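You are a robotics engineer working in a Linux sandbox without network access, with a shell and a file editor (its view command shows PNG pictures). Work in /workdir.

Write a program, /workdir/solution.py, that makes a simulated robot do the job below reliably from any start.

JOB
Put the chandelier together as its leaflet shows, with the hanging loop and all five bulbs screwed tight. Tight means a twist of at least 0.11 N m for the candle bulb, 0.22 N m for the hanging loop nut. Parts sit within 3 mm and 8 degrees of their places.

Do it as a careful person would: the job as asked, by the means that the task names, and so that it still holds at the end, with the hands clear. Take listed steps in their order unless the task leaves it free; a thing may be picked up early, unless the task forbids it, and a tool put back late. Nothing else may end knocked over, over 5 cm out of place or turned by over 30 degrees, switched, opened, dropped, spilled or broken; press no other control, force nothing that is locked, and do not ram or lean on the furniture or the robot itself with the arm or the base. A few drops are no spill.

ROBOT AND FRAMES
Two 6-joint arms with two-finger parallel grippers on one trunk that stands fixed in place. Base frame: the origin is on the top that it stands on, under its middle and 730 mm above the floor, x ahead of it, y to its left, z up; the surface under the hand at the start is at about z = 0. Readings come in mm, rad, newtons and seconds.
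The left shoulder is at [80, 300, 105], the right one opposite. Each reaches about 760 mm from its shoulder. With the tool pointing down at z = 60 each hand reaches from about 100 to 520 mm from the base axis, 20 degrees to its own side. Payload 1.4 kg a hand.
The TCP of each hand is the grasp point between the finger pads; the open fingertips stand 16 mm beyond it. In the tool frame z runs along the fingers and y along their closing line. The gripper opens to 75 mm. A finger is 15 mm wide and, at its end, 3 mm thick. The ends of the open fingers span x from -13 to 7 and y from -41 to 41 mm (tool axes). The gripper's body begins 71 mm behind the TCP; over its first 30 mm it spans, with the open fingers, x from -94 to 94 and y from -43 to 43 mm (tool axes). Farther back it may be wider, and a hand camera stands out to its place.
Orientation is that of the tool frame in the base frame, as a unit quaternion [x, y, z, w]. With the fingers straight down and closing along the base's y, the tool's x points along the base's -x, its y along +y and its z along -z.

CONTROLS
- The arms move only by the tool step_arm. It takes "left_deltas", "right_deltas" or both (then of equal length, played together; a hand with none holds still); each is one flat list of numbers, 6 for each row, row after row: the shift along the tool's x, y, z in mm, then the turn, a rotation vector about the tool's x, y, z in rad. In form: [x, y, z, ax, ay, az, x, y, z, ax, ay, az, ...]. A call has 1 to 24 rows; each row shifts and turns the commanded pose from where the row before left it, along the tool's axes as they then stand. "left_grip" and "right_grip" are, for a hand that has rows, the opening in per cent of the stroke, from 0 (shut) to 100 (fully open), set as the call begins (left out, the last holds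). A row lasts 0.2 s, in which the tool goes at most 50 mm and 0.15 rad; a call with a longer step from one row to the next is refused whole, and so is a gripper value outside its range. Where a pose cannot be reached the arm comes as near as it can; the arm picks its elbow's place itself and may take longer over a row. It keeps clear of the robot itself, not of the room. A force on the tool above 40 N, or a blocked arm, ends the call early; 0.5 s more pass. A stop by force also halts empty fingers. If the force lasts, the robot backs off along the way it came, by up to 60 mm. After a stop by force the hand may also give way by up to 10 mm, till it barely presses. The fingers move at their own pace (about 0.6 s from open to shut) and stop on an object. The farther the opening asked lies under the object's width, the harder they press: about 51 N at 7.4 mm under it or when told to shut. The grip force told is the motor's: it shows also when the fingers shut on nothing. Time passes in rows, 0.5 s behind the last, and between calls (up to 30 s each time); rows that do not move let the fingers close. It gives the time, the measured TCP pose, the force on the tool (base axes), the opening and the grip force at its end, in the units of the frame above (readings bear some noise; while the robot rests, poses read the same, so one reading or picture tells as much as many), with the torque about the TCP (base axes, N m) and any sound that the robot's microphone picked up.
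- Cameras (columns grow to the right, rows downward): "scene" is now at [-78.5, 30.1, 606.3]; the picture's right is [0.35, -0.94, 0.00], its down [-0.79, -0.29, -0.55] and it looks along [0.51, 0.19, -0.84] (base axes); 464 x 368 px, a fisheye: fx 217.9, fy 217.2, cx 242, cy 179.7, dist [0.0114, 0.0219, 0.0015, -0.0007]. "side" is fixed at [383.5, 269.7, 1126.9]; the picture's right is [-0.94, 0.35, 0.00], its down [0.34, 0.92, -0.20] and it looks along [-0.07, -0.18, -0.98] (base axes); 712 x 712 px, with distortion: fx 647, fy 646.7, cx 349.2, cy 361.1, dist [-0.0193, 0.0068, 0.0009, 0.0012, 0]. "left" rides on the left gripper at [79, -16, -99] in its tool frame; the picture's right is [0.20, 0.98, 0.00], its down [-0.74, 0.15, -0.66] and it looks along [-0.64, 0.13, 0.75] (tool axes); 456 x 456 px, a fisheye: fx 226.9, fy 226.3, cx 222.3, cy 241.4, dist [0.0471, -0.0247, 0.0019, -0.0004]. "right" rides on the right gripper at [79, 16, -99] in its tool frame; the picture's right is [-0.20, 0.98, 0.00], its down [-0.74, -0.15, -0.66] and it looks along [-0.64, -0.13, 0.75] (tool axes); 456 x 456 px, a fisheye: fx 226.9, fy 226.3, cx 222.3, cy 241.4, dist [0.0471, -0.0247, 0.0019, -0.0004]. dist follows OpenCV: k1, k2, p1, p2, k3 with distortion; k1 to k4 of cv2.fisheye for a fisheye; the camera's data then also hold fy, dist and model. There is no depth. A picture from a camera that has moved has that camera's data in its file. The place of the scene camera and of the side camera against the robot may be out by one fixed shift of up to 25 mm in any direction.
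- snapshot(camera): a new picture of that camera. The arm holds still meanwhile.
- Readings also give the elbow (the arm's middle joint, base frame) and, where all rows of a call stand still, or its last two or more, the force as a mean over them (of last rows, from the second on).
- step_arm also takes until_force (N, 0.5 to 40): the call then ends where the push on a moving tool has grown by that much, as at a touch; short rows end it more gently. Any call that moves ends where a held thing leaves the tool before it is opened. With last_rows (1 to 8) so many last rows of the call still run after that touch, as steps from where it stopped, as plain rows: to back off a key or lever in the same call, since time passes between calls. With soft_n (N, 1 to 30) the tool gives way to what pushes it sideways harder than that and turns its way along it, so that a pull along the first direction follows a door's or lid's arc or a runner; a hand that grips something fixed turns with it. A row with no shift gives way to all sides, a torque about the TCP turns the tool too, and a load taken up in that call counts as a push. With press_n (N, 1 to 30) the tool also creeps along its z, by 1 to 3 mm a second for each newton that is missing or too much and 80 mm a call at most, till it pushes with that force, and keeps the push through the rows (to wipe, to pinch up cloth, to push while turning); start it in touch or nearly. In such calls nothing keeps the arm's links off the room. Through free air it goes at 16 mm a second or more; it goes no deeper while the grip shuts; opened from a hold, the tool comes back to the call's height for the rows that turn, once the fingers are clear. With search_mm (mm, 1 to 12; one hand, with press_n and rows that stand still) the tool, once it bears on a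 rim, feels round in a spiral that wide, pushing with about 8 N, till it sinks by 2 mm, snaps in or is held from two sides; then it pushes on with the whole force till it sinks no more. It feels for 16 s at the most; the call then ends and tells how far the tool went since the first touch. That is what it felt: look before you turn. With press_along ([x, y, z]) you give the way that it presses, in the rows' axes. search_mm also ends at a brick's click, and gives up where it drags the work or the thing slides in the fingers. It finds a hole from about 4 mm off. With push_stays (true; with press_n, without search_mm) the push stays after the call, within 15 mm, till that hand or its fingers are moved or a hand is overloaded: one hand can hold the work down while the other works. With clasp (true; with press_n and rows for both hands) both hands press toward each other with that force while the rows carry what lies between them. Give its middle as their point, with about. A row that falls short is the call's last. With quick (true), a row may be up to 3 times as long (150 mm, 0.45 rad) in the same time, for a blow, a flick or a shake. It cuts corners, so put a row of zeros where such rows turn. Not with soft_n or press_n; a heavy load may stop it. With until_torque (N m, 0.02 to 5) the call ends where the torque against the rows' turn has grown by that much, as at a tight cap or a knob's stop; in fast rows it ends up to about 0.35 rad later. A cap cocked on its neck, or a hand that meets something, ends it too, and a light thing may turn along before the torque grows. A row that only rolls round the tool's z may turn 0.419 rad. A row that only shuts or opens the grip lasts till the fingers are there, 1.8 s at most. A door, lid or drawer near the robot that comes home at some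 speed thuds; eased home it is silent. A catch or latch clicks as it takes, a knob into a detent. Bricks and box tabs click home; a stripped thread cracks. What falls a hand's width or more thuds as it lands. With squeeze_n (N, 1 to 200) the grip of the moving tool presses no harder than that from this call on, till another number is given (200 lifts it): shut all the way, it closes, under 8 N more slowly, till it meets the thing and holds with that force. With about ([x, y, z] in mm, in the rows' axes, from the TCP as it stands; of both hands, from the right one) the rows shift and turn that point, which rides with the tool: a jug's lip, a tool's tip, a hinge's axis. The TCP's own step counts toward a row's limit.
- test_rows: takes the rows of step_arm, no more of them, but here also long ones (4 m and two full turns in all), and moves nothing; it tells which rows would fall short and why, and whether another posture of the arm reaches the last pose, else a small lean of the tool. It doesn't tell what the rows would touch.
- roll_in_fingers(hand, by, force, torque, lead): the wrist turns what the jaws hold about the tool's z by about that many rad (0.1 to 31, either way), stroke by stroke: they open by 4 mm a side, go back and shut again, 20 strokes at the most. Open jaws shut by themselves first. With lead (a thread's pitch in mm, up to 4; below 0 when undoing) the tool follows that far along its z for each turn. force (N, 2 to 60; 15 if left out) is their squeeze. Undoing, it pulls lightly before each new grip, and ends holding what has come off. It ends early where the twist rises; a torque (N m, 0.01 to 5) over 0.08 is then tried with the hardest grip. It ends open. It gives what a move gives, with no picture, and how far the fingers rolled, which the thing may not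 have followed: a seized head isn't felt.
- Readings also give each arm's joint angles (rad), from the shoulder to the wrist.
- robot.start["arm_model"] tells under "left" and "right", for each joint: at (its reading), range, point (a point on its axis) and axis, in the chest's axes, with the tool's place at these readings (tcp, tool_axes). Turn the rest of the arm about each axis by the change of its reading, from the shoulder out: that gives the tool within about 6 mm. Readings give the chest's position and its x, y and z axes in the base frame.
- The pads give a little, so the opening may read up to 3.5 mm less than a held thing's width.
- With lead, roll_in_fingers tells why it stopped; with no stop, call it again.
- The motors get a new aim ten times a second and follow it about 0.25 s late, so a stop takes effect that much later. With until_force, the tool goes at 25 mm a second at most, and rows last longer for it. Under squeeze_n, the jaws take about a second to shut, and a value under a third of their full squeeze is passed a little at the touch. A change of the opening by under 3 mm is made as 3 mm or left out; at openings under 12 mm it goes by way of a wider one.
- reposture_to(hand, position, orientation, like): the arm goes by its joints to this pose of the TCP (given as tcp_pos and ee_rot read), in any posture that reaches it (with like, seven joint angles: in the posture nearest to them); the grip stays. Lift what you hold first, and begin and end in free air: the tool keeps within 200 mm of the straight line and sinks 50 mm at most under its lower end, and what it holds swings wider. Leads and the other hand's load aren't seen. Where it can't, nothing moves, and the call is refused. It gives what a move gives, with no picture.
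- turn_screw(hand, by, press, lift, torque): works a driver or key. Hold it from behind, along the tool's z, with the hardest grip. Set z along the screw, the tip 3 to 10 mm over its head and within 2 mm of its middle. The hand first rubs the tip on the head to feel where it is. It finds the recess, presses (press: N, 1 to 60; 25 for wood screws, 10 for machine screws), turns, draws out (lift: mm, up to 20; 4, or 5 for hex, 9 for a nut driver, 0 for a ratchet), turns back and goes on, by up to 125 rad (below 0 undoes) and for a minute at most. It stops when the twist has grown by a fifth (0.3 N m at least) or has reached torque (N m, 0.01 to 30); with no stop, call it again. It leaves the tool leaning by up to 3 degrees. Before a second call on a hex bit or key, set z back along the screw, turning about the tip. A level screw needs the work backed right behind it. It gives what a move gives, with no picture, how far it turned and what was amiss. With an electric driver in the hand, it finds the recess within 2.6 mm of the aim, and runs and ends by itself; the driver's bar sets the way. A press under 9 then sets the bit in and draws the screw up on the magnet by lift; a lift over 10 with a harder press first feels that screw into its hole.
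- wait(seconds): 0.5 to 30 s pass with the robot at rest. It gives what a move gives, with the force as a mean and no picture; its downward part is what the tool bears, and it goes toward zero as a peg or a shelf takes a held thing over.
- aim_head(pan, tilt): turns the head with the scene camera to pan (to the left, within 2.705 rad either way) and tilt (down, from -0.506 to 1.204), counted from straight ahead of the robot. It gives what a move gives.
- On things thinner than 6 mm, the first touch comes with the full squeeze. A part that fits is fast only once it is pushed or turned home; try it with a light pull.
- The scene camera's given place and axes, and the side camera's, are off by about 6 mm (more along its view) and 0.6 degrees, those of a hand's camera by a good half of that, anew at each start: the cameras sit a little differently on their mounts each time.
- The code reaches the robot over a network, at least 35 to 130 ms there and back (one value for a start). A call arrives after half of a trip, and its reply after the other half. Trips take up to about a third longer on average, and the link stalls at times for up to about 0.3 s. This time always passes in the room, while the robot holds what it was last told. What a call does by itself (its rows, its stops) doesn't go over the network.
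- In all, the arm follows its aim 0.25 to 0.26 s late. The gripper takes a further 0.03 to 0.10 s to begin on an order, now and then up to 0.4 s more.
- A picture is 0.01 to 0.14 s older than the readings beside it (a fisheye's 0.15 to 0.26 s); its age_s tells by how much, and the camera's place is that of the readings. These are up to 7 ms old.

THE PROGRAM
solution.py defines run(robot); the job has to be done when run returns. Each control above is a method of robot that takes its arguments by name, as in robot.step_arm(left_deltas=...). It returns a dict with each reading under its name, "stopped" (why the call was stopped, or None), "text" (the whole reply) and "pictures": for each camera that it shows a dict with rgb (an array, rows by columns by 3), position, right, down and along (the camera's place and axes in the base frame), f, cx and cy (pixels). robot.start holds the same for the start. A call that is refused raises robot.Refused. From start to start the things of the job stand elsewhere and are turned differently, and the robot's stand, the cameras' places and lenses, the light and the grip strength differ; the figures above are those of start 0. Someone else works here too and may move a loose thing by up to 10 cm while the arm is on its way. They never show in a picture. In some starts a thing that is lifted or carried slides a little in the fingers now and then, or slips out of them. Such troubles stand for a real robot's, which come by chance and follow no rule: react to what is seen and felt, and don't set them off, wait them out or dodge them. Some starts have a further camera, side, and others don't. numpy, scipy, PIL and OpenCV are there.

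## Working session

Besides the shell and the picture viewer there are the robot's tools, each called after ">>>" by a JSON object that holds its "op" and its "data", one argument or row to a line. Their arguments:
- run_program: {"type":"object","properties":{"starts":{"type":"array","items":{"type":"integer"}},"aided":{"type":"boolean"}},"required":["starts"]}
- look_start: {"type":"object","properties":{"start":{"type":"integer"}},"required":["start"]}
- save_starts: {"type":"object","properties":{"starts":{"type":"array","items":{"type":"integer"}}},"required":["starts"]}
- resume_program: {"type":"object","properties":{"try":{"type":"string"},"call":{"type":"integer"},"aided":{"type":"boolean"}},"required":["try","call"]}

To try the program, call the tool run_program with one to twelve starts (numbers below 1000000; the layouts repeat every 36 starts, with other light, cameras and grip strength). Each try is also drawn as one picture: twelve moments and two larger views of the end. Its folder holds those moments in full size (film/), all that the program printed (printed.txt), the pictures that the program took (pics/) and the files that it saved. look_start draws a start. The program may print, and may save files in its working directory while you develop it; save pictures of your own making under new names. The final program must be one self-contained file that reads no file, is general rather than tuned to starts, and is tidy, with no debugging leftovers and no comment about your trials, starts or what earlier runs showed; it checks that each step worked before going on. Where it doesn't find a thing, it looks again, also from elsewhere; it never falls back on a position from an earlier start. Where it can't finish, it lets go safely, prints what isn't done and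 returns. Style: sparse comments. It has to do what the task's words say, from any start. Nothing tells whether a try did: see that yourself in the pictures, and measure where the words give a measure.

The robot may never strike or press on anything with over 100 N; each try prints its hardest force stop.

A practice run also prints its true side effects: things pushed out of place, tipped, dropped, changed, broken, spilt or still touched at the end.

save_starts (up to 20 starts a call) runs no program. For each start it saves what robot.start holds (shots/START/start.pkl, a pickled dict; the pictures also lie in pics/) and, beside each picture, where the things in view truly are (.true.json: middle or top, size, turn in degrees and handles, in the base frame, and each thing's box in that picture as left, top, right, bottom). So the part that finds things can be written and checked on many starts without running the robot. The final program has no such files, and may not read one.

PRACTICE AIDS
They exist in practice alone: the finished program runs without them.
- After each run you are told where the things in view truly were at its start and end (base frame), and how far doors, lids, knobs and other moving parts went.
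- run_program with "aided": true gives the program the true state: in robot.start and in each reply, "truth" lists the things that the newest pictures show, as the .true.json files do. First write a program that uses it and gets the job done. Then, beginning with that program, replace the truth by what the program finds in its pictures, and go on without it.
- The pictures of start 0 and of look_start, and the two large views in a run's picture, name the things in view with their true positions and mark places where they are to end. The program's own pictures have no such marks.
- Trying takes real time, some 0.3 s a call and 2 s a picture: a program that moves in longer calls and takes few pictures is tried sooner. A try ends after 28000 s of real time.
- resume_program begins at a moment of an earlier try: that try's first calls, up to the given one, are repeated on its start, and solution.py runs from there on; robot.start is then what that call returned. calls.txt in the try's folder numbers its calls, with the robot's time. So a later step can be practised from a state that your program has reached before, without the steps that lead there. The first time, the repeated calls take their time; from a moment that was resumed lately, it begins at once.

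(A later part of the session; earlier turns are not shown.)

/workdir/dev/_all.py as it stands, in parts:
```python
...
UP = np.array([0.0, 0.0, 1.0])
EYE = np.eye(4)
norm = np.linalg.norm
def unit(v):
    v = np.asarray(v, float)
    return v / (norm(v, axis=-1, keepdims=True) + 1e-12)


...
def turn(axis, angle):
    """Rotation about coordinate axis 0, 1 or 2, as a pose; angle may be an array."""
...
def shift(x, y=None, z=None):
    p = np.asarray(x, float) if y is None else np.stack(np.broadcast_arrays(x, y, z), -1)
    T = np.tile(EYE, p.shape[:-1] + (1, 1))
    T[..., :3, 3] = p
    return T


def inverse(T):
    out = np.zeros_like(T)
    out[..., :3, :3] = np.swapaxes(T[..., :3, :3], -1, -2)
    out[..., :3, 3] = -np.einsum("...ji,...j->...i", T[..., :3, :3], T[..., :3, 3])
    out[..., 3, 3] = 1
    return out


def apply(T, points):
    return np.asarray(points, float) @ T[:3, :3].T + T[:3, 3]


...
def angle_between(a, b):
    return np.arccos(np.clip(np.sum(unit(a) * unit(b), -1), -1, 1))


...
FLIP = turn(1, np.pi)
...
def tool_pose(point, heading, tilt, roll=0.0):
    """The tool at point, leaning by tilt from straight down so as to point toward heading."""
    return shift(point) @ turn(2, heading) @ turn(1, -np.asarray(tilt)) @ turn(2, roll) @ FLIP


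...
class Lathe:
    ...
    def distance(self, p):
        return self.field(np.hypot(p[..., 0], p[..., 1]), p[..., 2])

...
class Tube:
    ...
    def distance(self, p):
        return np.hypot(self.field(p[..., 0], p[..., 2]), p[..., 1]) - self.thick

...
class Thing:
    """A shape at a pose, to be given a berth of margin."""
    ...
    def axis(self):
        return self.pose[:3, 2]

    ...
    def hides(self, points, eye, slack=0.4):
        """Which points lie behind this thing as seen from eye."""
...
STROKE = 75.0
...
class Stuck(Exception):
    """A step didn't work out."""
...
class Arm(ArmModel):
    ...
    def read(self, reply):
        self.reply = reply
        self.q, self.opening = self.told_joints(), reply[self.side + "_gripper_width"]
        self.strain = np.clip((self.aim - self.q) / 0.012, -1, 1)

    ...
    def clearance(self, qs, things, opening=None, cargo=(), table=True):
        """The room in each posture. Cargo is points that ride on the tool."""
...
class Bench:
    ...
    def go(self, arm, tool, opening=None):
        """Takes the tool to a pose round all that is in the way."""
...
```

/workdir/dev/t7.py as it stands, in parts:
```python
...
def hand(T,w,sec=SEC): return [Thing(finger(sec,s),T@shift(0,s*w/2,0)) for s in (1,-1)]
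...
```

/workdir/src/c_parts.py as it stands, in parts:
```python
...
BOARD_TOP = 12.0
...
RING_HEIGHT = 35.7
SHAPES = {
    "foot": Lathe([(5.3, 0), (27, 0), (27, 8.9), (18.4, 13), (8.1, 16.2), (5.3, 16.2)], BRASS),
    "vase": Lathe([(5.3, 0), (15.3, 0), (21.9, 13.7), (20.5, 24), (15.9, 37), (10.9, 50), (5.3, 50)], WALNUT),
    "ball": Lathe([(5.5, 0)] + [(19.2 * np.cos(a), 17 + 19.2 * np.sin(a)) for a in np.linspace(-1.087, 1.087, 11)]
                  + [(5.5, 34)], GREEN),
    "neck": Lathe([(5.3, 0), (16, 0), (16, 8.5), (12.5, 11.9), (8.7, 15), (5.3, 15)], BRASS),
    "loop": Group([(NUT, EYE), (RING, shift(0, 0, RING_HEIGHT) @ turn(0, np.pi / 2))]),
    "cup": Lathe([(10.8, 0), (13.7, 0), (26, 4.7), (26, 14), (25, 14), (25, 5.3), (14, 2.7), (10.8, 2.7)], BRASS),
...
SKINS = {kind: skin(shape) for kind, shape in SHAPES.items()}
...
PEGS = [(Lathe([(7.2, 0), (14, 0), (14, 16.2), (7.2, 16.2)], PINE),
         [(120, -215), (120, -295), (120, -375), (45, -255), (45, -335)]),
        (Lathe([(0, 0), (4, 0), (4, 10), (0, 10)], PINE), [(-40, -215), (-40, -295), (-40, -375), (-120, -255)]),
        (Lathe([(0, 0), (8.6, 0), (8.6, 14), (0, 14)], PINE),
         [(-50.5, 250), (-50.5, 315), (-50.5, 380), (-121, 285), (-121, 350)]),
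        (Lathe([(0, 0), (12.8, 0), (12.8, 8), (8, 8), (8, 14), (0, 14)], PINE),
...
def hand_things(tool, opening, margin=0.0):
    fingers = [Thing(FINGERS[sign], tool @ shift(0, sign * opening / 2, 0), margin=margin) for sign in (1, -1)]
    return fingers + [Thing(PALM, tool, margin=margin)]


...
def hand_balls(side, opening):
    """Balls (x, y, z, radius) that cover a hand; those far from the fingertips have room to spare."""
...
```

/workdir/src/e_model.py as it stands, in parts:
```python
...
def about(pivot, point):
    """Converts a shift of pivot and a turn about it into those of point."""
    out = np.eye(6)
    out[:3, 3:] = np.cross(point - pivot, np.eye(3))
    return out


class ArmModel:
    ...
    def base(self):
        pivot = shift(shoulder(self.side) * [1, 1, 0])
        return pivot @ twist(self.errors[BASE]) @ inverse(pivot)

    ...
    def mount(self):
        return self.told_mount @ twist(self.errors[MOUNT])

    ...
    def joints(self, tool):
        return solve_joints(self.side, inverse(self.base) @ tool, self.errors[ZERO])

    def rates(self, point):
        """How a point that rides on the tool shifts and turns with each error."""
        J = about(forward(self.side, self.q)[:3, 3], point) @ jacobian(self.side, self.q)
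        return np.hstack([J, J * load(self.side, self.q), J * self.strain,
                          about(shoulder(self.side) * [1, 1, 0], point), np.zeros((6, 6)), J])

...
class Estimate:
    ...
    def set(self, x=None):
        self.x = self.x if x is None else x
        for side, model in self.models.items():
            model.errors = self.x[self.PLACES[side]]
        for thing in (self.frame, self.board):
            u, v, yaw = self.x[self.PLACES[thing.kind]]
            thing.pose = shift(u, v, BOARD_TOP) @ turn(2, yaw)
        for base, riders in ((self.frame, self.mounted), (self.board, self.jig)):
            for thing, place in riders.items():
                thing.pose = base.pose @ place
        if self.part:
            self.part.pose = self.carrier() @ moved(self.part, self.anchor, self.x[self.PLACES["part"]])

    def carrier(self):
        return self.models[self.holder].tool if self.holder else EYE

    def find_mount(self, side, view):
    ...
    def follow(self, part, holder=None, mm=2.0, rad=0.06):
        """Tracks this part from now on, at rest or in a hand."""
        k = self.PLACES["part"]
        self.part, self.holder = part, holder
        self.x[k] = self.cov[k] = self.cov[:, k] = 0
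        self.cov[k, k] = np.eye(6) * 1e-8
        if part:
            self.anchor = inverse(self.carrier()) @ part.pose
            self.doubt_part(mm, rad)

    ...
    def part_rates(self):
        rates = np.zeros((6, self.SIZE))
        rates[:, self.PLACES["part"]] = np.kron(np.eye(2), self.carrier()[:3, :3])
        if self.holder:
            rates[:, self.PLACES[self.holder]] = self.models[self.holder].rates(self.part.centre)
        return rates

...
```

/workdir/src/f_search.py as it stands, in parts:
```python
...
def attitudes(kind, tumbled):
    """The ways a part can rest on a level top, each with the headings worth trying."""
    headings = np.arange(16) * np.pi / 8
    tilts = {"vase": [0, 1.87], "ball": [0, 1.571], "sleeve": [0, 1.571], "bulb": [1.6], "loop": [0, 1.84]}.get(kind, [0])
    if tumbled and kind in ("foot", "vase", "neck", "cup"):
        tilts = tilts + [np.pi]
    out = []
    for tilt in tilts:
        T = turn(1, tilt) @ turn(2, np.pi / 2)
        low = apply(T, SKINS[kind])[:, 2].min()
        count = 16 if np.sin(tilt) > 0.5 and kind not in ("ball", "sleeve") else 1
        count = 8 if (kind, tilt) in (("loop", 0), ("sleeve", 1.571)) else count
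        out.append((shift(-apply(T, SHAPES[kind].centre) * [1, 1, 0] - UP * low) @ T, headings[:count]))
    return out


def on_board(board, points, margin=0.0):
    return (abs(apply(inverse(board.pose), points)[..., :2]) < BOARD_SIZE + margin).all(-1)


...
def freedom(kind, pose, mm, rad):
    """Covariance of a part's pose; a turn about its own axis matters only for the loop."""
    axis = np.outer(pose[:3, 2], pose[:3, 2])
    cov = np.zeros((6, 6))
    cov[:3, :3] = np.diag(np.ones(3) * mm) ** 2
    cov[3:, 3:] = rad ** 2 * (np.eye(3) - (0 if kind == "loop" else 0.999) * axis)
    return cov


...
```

```bash
cd /workdir && cat dev/sol.py dev/rep.py dev/replay.py dev/show.py dev/t34.py dev/truth.py | head -150
```

```text
import glob,pickle,sys,time
sys.path.insert(0,'/workdir/dev')
_src=''.join(open(f).read() for f in sorted(glob.glob('/workdir/src/*.py')))+'\n'+open('/workdir/dev/hooks.py').read()
open('/workdir/dev/_all.py','w').write(_src)
exec(compile(_src,'/workdir/dev/_all.py','exec'))
from util import montage,bright,rundir,log
np.set_printoptions(precision=2,suppress=True,linewidth=170)
def draw(view,things,centre=None,half=None,size=450,others=(),gamma=.7,flip=True,spacing=3.0,colours=None):
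    if centre is None: c=np.array([228.,228]); half=228
    else:
        c=view.project(np.asarray(centre,float)); half=half/norm(centre-view.eye)*227
    s=size/(2*half); sg=-1 if flip else 1
    M=np.array([[sg*s,0,size/2-sg*s*c[0]],[0,sg*s,size/2-sg*s*c[1]]])
    im=bright(cv2.warpAffine(view.rgb,M,(size,size),flags=cv2.INTER_CUBIC),gamma)
    for k,t in enumerate(things):
        p,n,cr,f=outline_in(view,t,others,spacing)
        for u,x in zip(view.project(p)@M[:,:2].T+M[:,2],cr):
            cv2.circle(im,tuple(np.rint(u*8).astype(int)),8 if size>1.5*2*half else 4,(colours[k] if colours else (0,255,255) if x else (255,0,0)),-1,cv2.LINE_AA,3)
    return im
def records(run,start=None):
    out=[]
    with open(rundir(run,start)+'/views.pkl','rb') as f:
        class U(pickle.Unpickler):
            def persistent_load(s,k): return globals()[k[2:]] if k.startswith('C:') else STATIC[k]
        while True:
            try: out.append(U(f).load())
            except EOFError: return out
def opened(r):
    v=r['view']
    if v.rgb.ndim<3: v.rgb=cv2.imdecode(v.rgb,1)
    return v
from sol import *
import truth as TR
from data import frame_truth
NAMES={'brass drip cup':'cup','candle sleeve':'sleeve','brass column foot':'foot','wooden column vase':'vase','green column ball':'ball','brass column neck':'neck','candle bulb':'bulb'}
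def report(start,parts,tol=6):
    for t in TR.things(start%36):
        k=NAMES.get(t['name'])
        if k is None: continue
        c=[p for p in parts if p.kind==k]
        if not c: print('   MISSING',k); continue
        p=min(c,key=lambda p:norm(p.centre-t['centre'])); e=p.centre-t['centre']; tl=np.degrees(np.arccos(p.axis[2]))
        if norm(e)>tol or min(abs(tl-t['tilt']),abs(180-tl-t['tilt']) if k in('ball','sleeve') else 99)>4: print('   off',k,e.round(1),t['centre'],round(tl),t['tilt'])
    print('  counts',{k:n for k in COUNTS if (n:=sum(p.kind==k for p in parts))!=COUNTS[k]})
def last_ck(run,start):
    d=rundir(run,start); return undump(max(glob.glob(d+'/ck_*.pkl'),key=lambda f:int(f.split('_')[-1][:-4])))
if __name__=='__main__':
    for d in sorted(glob.glob(f'/workdir/runs/{int(sys.argv[1]):03d}_*')):
        s=int(d.split('start')[-1]); b=last_ck(sys.argv[1],s); print(s,b.est.x[72:75],frame_truth(s)); report(s,b.loose)
        print('  ',' '.join('%d:%s%.2f/%.2f'%(r['n'],r['view'].side[0],r['sup']['frame'][0],r['sup']['board'][0]) for r in records(sys.argv[1],s)))
        for c in SIDES: print('  ',c,(b.arms[c].errors[ZERO]*1000).round(),(b.arms[c].band*1000).round())
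from rep import *
from fake import Fake
import copy
def survey_records(run,start):
    R=records(run,start); n=R[-1]['n']; 
    return [r for r in R if r['n']==n] if sum(r['n']==n for r in R)>5 else R
def bench_for(run,start):
    return Bench(Fake(start))
def feed(b,R):
    for r in R:
        v=copy.copy(opened(r)); arm=b.arms[v.side]; arm.q,arm.strain,arm.opening=v.state
        b.est.travel(v.side); b.est.pose_view(v)
        if len(arm.woods)<12 and (w:=v.wood_colour()) is not None: arm.woods.append(w)
        v.wood=np.median(arm.woods,0) if arm.woods else USUAL_WOOD
        yield v
def show_errors(arm):
    print((arm.errors.reshape(6,6)*np.array([[1e3]*6]*3+[[1,1,1,1e3,1e3,1e3]]*2+[[1e3]*6])).round(0).tolist())
def replayed(run,start,verbose=False):
    b=bench_for(run,start); V=[]
    def views():
        for v in feed(b,survey_records(run,start)):
            T0=v.pose.copy(); yield v
            if verbose: print(v.side,v.state[0],(offset(T0,v.pose)*[1,1,1,1e3,1e3,1e3]).round(),(b.arms[v.side].errors[LOCAL]*1e3).round())
    it=views(); b.survey_views=lambda poses:it
    for a in b.arms.values(): a.move=lambda *x,**k:True
    return b,b.survey()
if __name__=='__main__':
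    run=int(sys.argv[1])
    for start in map(int,sys.argv[2:]):
        t=time.time(); b,V=replayed(run,start,True); print(b.est.x[72:75],frame_truth(start),time.time()-t); report(start,b.loose,8)
        for c in SIDES: show_errors(b.arms[c])
from rep import *
# show.py run start first last [half]
run,start,a,b=map(int,sys.argv[1:5]); half=float(sys.argv[5]) if len(sys.argv)>5 else 70
R=[r for r in records(run,start) if a<=r['n']<=b]; ims=[]; lab=[]
for r in R:
    v=opened(r); p=r['part']; th=[r['frame']]+[p]*bool(p); o=th+r['mounted']+r['loose']
    ims.append(draw(v,th,p.centre if p and half else None,half,size=320,others=o,spacing=4)); lab.append('%d %s f%.2f p%.2f'%(r['n'],v.side[0],r['sup']['frame'][0],r['sup']['part'][0]))
montage(ims,min(5,len(ims)),'a',labels=lab)
from replay import *
def job_of(b):
    j=Job.__new__(Job); j.__dict__=b.__dict__; return j
def theta(hold): return np.degrees(np.arctan2(hold[2,0],-hold[2,2]))
if __name__=='__main__':
  for start in map(int,sys.argv[2:]):
    b=job_of(replayed(int(sys.argv[1]),start)[0])
    for seat in b.seats():
        t=time.time(); p=b.choose(seat)
        if p is None: print(seat.kind,'NONE',time.time()-t); part=next(x for x in b.loose if x.kind==seat.kind)
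        else:
            c,r=seat_efforts(p.arm,seat,p.hold[None],b.things()); k=c[0].argmin(); part=p.part
            tools=[seat.pose(h)@HEADINGS[k]@p.hold for h in (seat.depth+20,r[0,k])]; t1=time.time()-t
            o=b.other(p.arm); tg=seat.mouth[:3,3]; ac=unit(np.cross(UP,tg-(tools[0]@p.arm.mount)[:3,3]))
            v=vantage(o,tg,ac,b.things()+[x for q in p.arm.joints(np.array(tools))[0] for x in p.arm.body(q,8)])
            s=None if v is None else tg-(v@o.mount)[:3,3]
            print(seat.kind,p.arm.side,'cost %.1f seat %.1f release %.0f theta %.0f'%(p.cost,c[0,k],r[0,k],theta(p.hold)),p.arm.joints(tools[0])[0],'open',p.opening,None if v is None else '%.0f %.2f'%(norm(s),abs(unit(s)@ac)),'%.1f %.1f'%(t1,time.time()-t-t1))
        b.loose.remove(part); b.est.mounted[part]=seat.local; b.est.set()
import json,glob,pickle,sys
def things(n):
    out={}
    for f in sorted(glob.glob(f'/workdir/shots/{n}/pics/*.true.json')):
        for t in json.load(open(f))['things']:
            out[(t['name'],tuple(t['centre']))]=t
    return [out[k] for k in sorted(out)]
if __name__=='__main__':
    for n in map(int,sys.argv[1:]):
        s=pickle.load(open(f'/workdir/shots/{n}/start.pkl','rb'))
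        print('==',n,list(s['pictures']),s['head pan, tilt'], s['pictures']['scene']['position'], s['pictures']['scene']['rgb'].shape, s['pictures']['left']['rgb'].shape, s['left_tcp_pos'])
        for t in things(n):
            print('  ',t['name'],t['centre'],t['size'],'yaw',t['yaw'],'tilt',t['tilt'],t['foot_top_z'],{k:v for k,v in t.items() if k not in('name','centre','size','yaw','tilt','foot_top_z','box')})
```

```bash
cd /workdir && cp -r src src_old && python3 - <<'E'
import re
def sub(f,a,b,n=1):
    s=open(f).read(); assert s.count(a)>=1,(f,a); open(f,'w').write(s.replace(a,b) if n==0 else s.replace(a,b,n))
sub('src/c_parts.py','shift(0, 0, RING_HEIGHT) @ turn(0, np.pi / 2)','shift(0, 0, RING_HEIGHT) @ turn(1, np.pi / 2)')
sub('src/f_search.py','T = turn(1, tilt) @ turn(2, np.pi / 2)','T = turn(1, tilt)')
sub('src/f_search.py','''    axis = np.outer(pose[:3, 2], pose[:3, 2])
    cov = np.zeros((6, 6))
    cov[:3, :3] = np.diag(np.ones(3) * mm) ** 2
    cov[3:, 3:] = rad ** 2 * (np.eye(3) - (0 if kind == "loop" else 0.999) * axis)
''','''    across = np.eye(3) - (0 if kind == "loop" else 0.97) * np.outer(pose[:3, 2], pose[:3, 2])
    cov = np.diag(np.r_[np.ones(3) * mm, np.ones(3) * rad]) ** 2
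    cov[3:, 3:] = across @ cov[3:, 3:] @ across
''')
sub('src/e_model.py','''        return self.models[self.holder].tool if self.holder else EYE
''','''        if self.holder in self.models:
            return self.models[self.holder].tool
        return self.frame.pose if self.holder else EYE
''')
sub('src/e_model.py','''        if self.holder:
            rates[:, self.PLACES[self.holder]] = self.models[self.holder].rates(self.part.centre)
''','''        if self.holder in self.models:
            rates[:, self.PLACES[self.holder]] = self.models[self.holder].rates(self.part.centre)
        elif self.holder:
            rates[:, self.PLACES["frame"]] = about(self.frame.pose[:3, 3], self.part.centre)[:, [0, 1, 5]]
''')
sub('src/e_model.py','"""Tracks this part from now on, at rest or in a hand."""','"""Tracks this part from now on: at rest, in a hand or on the frame."""')
sub('src/e_model.py','''            for thing, place in riders.items():
                thing.pose = base.pose @ place''','''            for thing, place in riders.items():
                thing.pose = base.pose @ place''')
E
cat > src/h_plan.py <<'E'


# ---------------------------------------------------------------- choosing grips

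# Per kind: the heights at which the pads may close on it, its width there, and the squeeze.
HOLDS = {"foot": ([7], 54, 18), "vase": ([15], 43.8, 15), "ball": ([17], 38.4, 15), "neck": ([6.5], 32, 15),
         "loop": ([RING_HEIGHT], 37.2, 25), "cup": ([9.5], 52, 10), "sleeve": ([12, 28, 44], 25, 9),
         "bulb": ([43], 35, 18)}
PADS = [((-4, 0, 2), 0), ((-1.5, 0, 8), 0.3), ((2, 0, 12.5), 0.9)]
TILTS = np.radians(np.arange(-120, 121, 7.5))
HEADING_STEP = np.pi / 18
HEADINGS = turn(2, np.arange(36) * HEADING_STEP)
HOVER = 9.0


def hold_at(height, tilt, pad=PADS[0][0]):
    """The tool's pose in a part's frame, with the pads at this height on its axis."""
    return tool_pose((0, 0, height), 0, tilt) @ shift(-np.array(pad))


class Grips:
    """The ways to hold a kind of part, before it is turned about its axis."""

    def __init__(self, kind):
        heights, self.width, self.squeeze = HOLDS[kind]
        ways = list(itertools.product(heights, PADS, TILTS))
        self.poses = np.array([hold_at(h, tilt, pad) for h, (pad, _), tilt in ways])
        self.costs = np.array([cost for _, (_, cost), _ in ways])
        self.openings = [min(self.width + extra, STROKE) for extra in (16, 8)]
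        self.sides = np.arange(36) % 18 == 0 if kind == "loop" else np.ones(36, bool)


GRIPS = {kind: Grips(kind) for kind in SHAPES}


def effort(arm, tools, things, opening, wanted=True):
    """The cost of each tool pose: infinite if out of reach or blocked, nought if there is room to spare."""
    cost = np.full(tools.shape[:-2], np.inf)
    ok = wanted & (cost > 0)
    balls = hand_balls(arm.side, opening)
    ok[ok] = (tools[ok][:, 2] @ np.insert(balls[:, :3], 3, 1, axis=1).T - balls[:, 3]).min(1) > -1.5
    qs, room = arm.joints(tools[ok])
    ok[ok] = room > 0.04
    qs, room = qs[room > 0.04], room[room > 0.04]
    gap = arm.clearance(qs, things, opening)
    cramped = np.maximum(7 - gap, 0) ** 2 / 8
    strained = np.maximum(0.22 - room, 0) ** 2 * 100 + qs[:, 4:] ** 2 @ [0.15, 0.06]
    cost[ok] = np.where(gap > 0.8, cramped + strained, np.inf)
    return cost


def flips(kind, pose):
    """The poses that look just like this one."""
    middle = shift(SHAPES[kind].centre)
    return [pose] + [pose @ middle @ FLIP @ inverse(middle)] * (kind in ("sleeve", "ball"))


class Seat:
    """Where a part goes: its pose on a base when home, and how far above that it first meets the base."""

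    def __init__(self, kind, base, local, depth=0.0):
        self.kind, self.base, self.local, self.depth = kind, base, local, depth
        self.screwed = kind in ("loop", "bulb") and base.kind == "frame"
        self.sides = GRIPS[kind].sides | (local[2, 2] > 0.9)

    def pose(self, height=0.0):
        return shift(0, 0, height) @ self.base.pose @ self.local

    @property
    def mouth(self):
        return self.pose(self.depth)


def swing_counts(free):
    """For each heading, how many steps the tool can turn clockwise from it."""
    count, run = np.zeros(free.shape, int), free
    for k in range(1, 22):
        run = run & np.roll(free, k, -1)
        count += run
    return count


def seat_efforts(arm, seat, holds, things, wanted=True):
    """For each hold and heading: the cost of putting the part on, and the height at which to let go."""
    opening = GRIPS[seat.kind].openings[-1]
    turned = HEADINGS @ holds[:, None]
    cost = effort(arm, seat.pose(seat.depth + HOVER) @ turned, things, opening, wanted & seat.sides)
    if seat.screwed:
        lower = effort(arm, seat.pose(seat.depth - 3) @ turned, things, opening, cost < np.inf)
        swing = swing_counts(lower < 4)
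        short = np.where(swing >= 3, np.maximum(10 - swing, 0) ** 2 / 10, np.inf)
        return np.maximum(cost, lower) + short, np.full(cost.shape, seat.depth - 3)
    best, release = np.full(cost.shape, np.inf), np.zeros(cost.shape)
    for height in np.linspace(max(seat.depth - 12, 0), 0, int(seat.depth / 12) + 1):
        cost = np.maximum(cost, effort(arm, seat.pose(height) @ turned, things, opening, cost < best))
        total = cost + (height / 25) ** 2
        release[total < best] = height
        best = np.minimum(best, total)
    return best, release


def pick_efforts(arm, kind, pose, things, wanted):
    """For each grip and side: the cost of taking the part so, and the opening to come with."""
    grips = GRIPS[kind]
    tools = pose @ HEADINGS @ grips.poses[:, None]
    wide = effort(arm, tools, things, grips.openings[0], wanted[:, None] & grips.sides)
    narrow = effort(arm, tools, things, grips.openings[1], wanted[:, None] & grips.sides & (wide > 1.5))
    return np.minimum(wide, narrow) + grips.costs[:, None], np.where(wide <= narrow, *grips.openings)


def way_out(arm, tool, things, opening, cargo=(), lengths=(6, 14, 26, 42)):
    """The direction in which the tool best leaves this pose, and the room on that way."""
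    back = -tool[:3, 2]
    ways = np.vstack([UP, unit(UP + back), back, *(unit(HEADINGS[::3, :3, 0] + UP * rise) for rise in (1.7, 0.35))])
    qs, room = arm.joints(shift(ways[:, None] * np.array(lengths)[:, None]) @ tool)
    gap = arm.clearance(qs, things, opening, cargo).reshape(room.shape)
    gap = np.where(room > 0.02, np.minimum(gap, 5), -9).min(1)
    best = (gap - 0.02 * np.arange(len(ways))).argmax()
    return ways[best], gap[best]


class Pick:
    """A way to take up a part that is taken to have this pose, and the seat that it is to go to."""

    def __init__(self, cost, arm, part, pose, hold, opening, seat):
        self.cost, self.arm, self.part, self.pose = cost, arm, part, pose
        self.hold, self.opening, self.seat = hold, opening, seat

    def find_ways(self, things):
        """Works out the ways in and out; tells whether there are any."""
        tool, kind = self.pose @ self.hold, self.part.kind
        self.way_in, room_in = way_out(self.arm, tool, things, self.opening)
        others = [t for t in things if t is not self.part]
        self.way_up, room_up = way_out(self.arm, tool, others, GRIPS[kind].width, apply(inverse(self.hold), SKINS[kind]))
        return room_in > 0.3 and room_up > -1


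def cheapest(picks):
    return min(filter(None, picks), key=lambda p: p.cost, default=None)


def best_pick(arm, part, seat, things, onward):
    """The cheapest pick, given the onward cost of each grip; None if there is none."""
    options = []
    for pose in flips(part.kind, part.pose):
        cost, opening = pick_efforts(arm, part.kind, pose, things, onward < np.inf)
        cost += onward[:, None]
        for g, side in zip(*np.unravel_index(np.argsort(cost, None)[:12], cost.shape)):
            if cost[g, side] < np.inf:
                hold = HEADINGS[side] @ GRIPS[part.kind].poses[g]
                options.append(Pick(cost[g, side], arm, part, pose, hold, opening[g, side], seat))
    return next((p for p in sorted(options, key=lambda p: p.cost) if p.find_ways(things)), None)


def vantage(arm, target, across, things, ranges=(170, 230, 300), rises=(0.15, 0.5)):
    """A tool pose from which the camera sees the target well, looking along the level direction across."""
    bearing, far, rise, aside, tilt = np.array(list(itertools.product(
        np.arange(24) * np.pi / 12, ranges, rises, (-0.6, 0, 0.6), (0.25, 0.55, 0.85)))).T
    eyes = target + far[:, None] * unit(np.stack([-np.cos(bearing), -np.sin(bearing), rise], 1))
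    tools = tool_pose(eyes, bearing + aside, tilt) @ shift(-arm.mount[:3, 3])
    tools = np.concatenate([arm.tool[None], tools])
    qs, room = arm.joints(tools)
    cameras = tools @ arm.mount
    sight = target - cameras[:, :3, 3]
    cost = norm(sight, axis=1) / (abs(unit(sight[:, :2]) @ across[:2]) + 0.01) + 25 * abs(qs - arm.posture).max(1)
    cost[0] *= 0.8
    ok = np.flatnonzero((room > 0.06) & (angle_between(sight, cameras[:, :3, 2]) < 0.8))
    ok = ok[arm.clearance(qs[ok], things, STROKE) > 18]
    probes = target + np.outer([-22, -8, 6, 20], UP) + np.outer([10, -10, 10, -10], np.cross(UP, across))
    best = (np.inf, None)
    for k in ok[np.argsort(cost[ok])]:
        if cost[k] > best[0]:
            break
        eye = cameras[k, :3, 3]
        near = probes + 32 * unit(eye - probes)
        hidden = np.any([t.hides(near, eye, -2) for t in things + hand_things(tools[k], STROKE)], 0)
        best = min(best, (cost[k] * (1 + 2 * hidden.mean()), k), key=lambda b: b[0])
    return None if best[1] is None else tools[best[1]]
E
cat > src/k_plan.py <<'E'


# ---------------------------------------------------------------- what to take next

EASY, DETOUR = 4.5, 2.5


class Planner:
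    """Works out the next pick toward filling a seat."""

    def __init__(self, bench):
        self.bench, self.arms, self.things = bench, list(bench.arms.values()), bench.things()

    def without(self, part):
        return [t for t in self.things if t is not part]

    def rests(self, part, shun=None):
        """Free places to put a part down, in each way that it can rest."""
        board, things = self.bench.board, self.without(part)
        spots = np.mgrid[180:561:20, -500:501:20, :1].reshape(3, -1).T.astype(float)
        high = on_board(board, spots, -45)
        spots[high, 2] = BOARD_TOP
        spots = spots[high | ~on_board(board, spots, 55)]
        others = [t for t in things + [shun] * bool(shun) if t is not next(iter(self.bench.est.jig))]
        room = np.min([t.distance(spots + h * UP) for t in others for h in (10, 60)], 0)
        room = np.minimum(room, 110) - 0.02 * norm(spots - part.centre, axis=1)
        out = []
        for _ in range(8):
            spot = spots[room.argmax()]
            if room.max() < 50:
                break
            room[norm(spots - spot, axis=1) < 110] = 0
            for T, headings in attitudes(part.kind, False):
                count = 12 if T[2, 2] < 0.5 else min(len(headings), 4)
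                out += [Seat(part.kind, board, inverse(board.pose) @ shift(spot) @ R @ T)
                        for R in turn(2, np.arange(count) * (np.pi / 6 if count > 4 else np.pi / 4))]
        if part.kind == "bulb":
            holders = [Seat("bulb", board, shift(x, y, HOLDER_TOP - 11), 11) for x, y in PEGS[0][1]]
            out += [seat for seat in holders if all(t.distance(seat.pose(25)[:3, 3]) > 25 for t in self.bench.loose)]
        return out

    def taking(self, arm, kind, pose, things, onward):
        """The cost of each grip on a part at this pose, with what follows."""
        costs = [pick_efforts(arm, kind, T, things, onward < np.inf)[0].min(1) for T in flips(kind, pose)]
        return np.min(costs, 0) + onward

    def relay(self, part, onwards=None, shun=None):
        """The best way to put a part down elsewhere, given what each grip will cost from there."""
        kind, things, poses = part.kind, self.without(part), GRIPS[part.kind].poses
        first = {arm: self.taking(arm, kind, part.pose, self.things, np.zeros(len(poses))) for arm in self.arms}
        options = []
        for rest in self.rests(part, shun) if min(map(min, first.values())) < np.inf else []:
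            lying = things + [Thing(part.shape, rest.pose())]
            later = min(self.taking(arm, kind, rest.pose(), lying, onward).min()
                        for arm, onward in onwards.items()) if onwards else 0
            for arm, cost in first.items():
                if later + cost.min() < min((o[0] for o in options), default=np.inf) + 1:
                    placing = seat_efforts(arm, rest, poses, things, cost[:, None] < np.inf)[0].min(1) + later
                    placing += 0.5 * (rest.local[2, 2] < 0.5)
                    options.append(((cost + placing).min(), arm, rest, placing))
        for cost, arm, rest, placing in sorted(options, key=lambda o: o[0])[:6]:
            if cost < np.inf and (pick := best_pick(arm, part, rest, self.things, placing)):
                pick.cost += DETOUR
                return pick
        return None

    def direct(self, parts, seat, onwards, things):
        return cheapest(best_pick(arm, part, seat, things, onward) for arm, onward in onwards.items() for part in parts)

    def unblock(self, parts, seat, onwards, limit):
        """The best way to take a neighbour out of the way."""
        picks = []
        for other in self.bench.loose:
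            near = [p for p in parts if p is not other and norm(p.centre - other.centre) < 130]
            freed = self.direct(near, seat, onwards, self.without(other))
            if freed and freed.cost + DETOUR < limit and (pick := self.relay(other, shun=freed.part)):
                pick.cost += freed.cost
                picks.append(pick)
                limit = min(limit, pick.cost)
        return cheapest(picks)

    def choose(self, seat, detours=True):
        parts = [p for p in self.bench.loose if p.kind == seat.kind]
        onwards = {arm: seat_efforts(arm, seat, GRIPS[seat.kind].poses, self.things)[0].min(1) for arm in self.arms}
        least = min(map(min, onwards.values()))
        if least == np.inf:
            raise Stuck("its place can't be reached")
        best = self.direct(parts, seat, onwards, self.things)
        if best and (best.cost < least + EASY or not detours):
            return best
        for part in sorted(parts, key=lambda p: min(t.distance(p.centre) for t in self.without(p)[:-20]), reverse=True):
            best = cheapest([best, self.relay(part, onwards)])
            if best and best.cost < least + EASY + DETOUR:
                return best
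        best = cheapest([best, self.unblock(parts, seat, onwards, best.cost if best else np.inf)])
        for other in [] if best else self.neighbours(parts):
            if best := self.relay(other, shun=parts[0]):
                break
        if not best:
            raise Stuck("no way to grip it")
        return best

    def neighbours(self, parts):
        """The loose things next to these parts, the nearest first."""
        gaps = {t: min(t.distance(apply(p.pose, SKINS[p.kind])).min() for p in parts)
                for t in self.bench.loose if t not in parts}
        return sorted((t for t in gaps if gaps[t] < 60), key=gaps.get)
E
sed -i 's/^SOCKET_TOP, COLLAR_TOP, HUB_TOP, STEM_TOP = .*/SOCKET_TOP, COLLAR_TOP, HUB_TOP, STEM_TOP, HOLDER_TOP = 140.0, 80.0, 76.0, 206.0, 16.2/' src/c_parts.py; grep -n "HOLDER_TOP" src/c_parts.py
```

```text
6:SOCKET_TOP, COLLAR_TOP, HUB_TOP, STEM_TOP, HOLDER_TOP = 140.0, 80.0, 76.0, 206.0, 16.2
```

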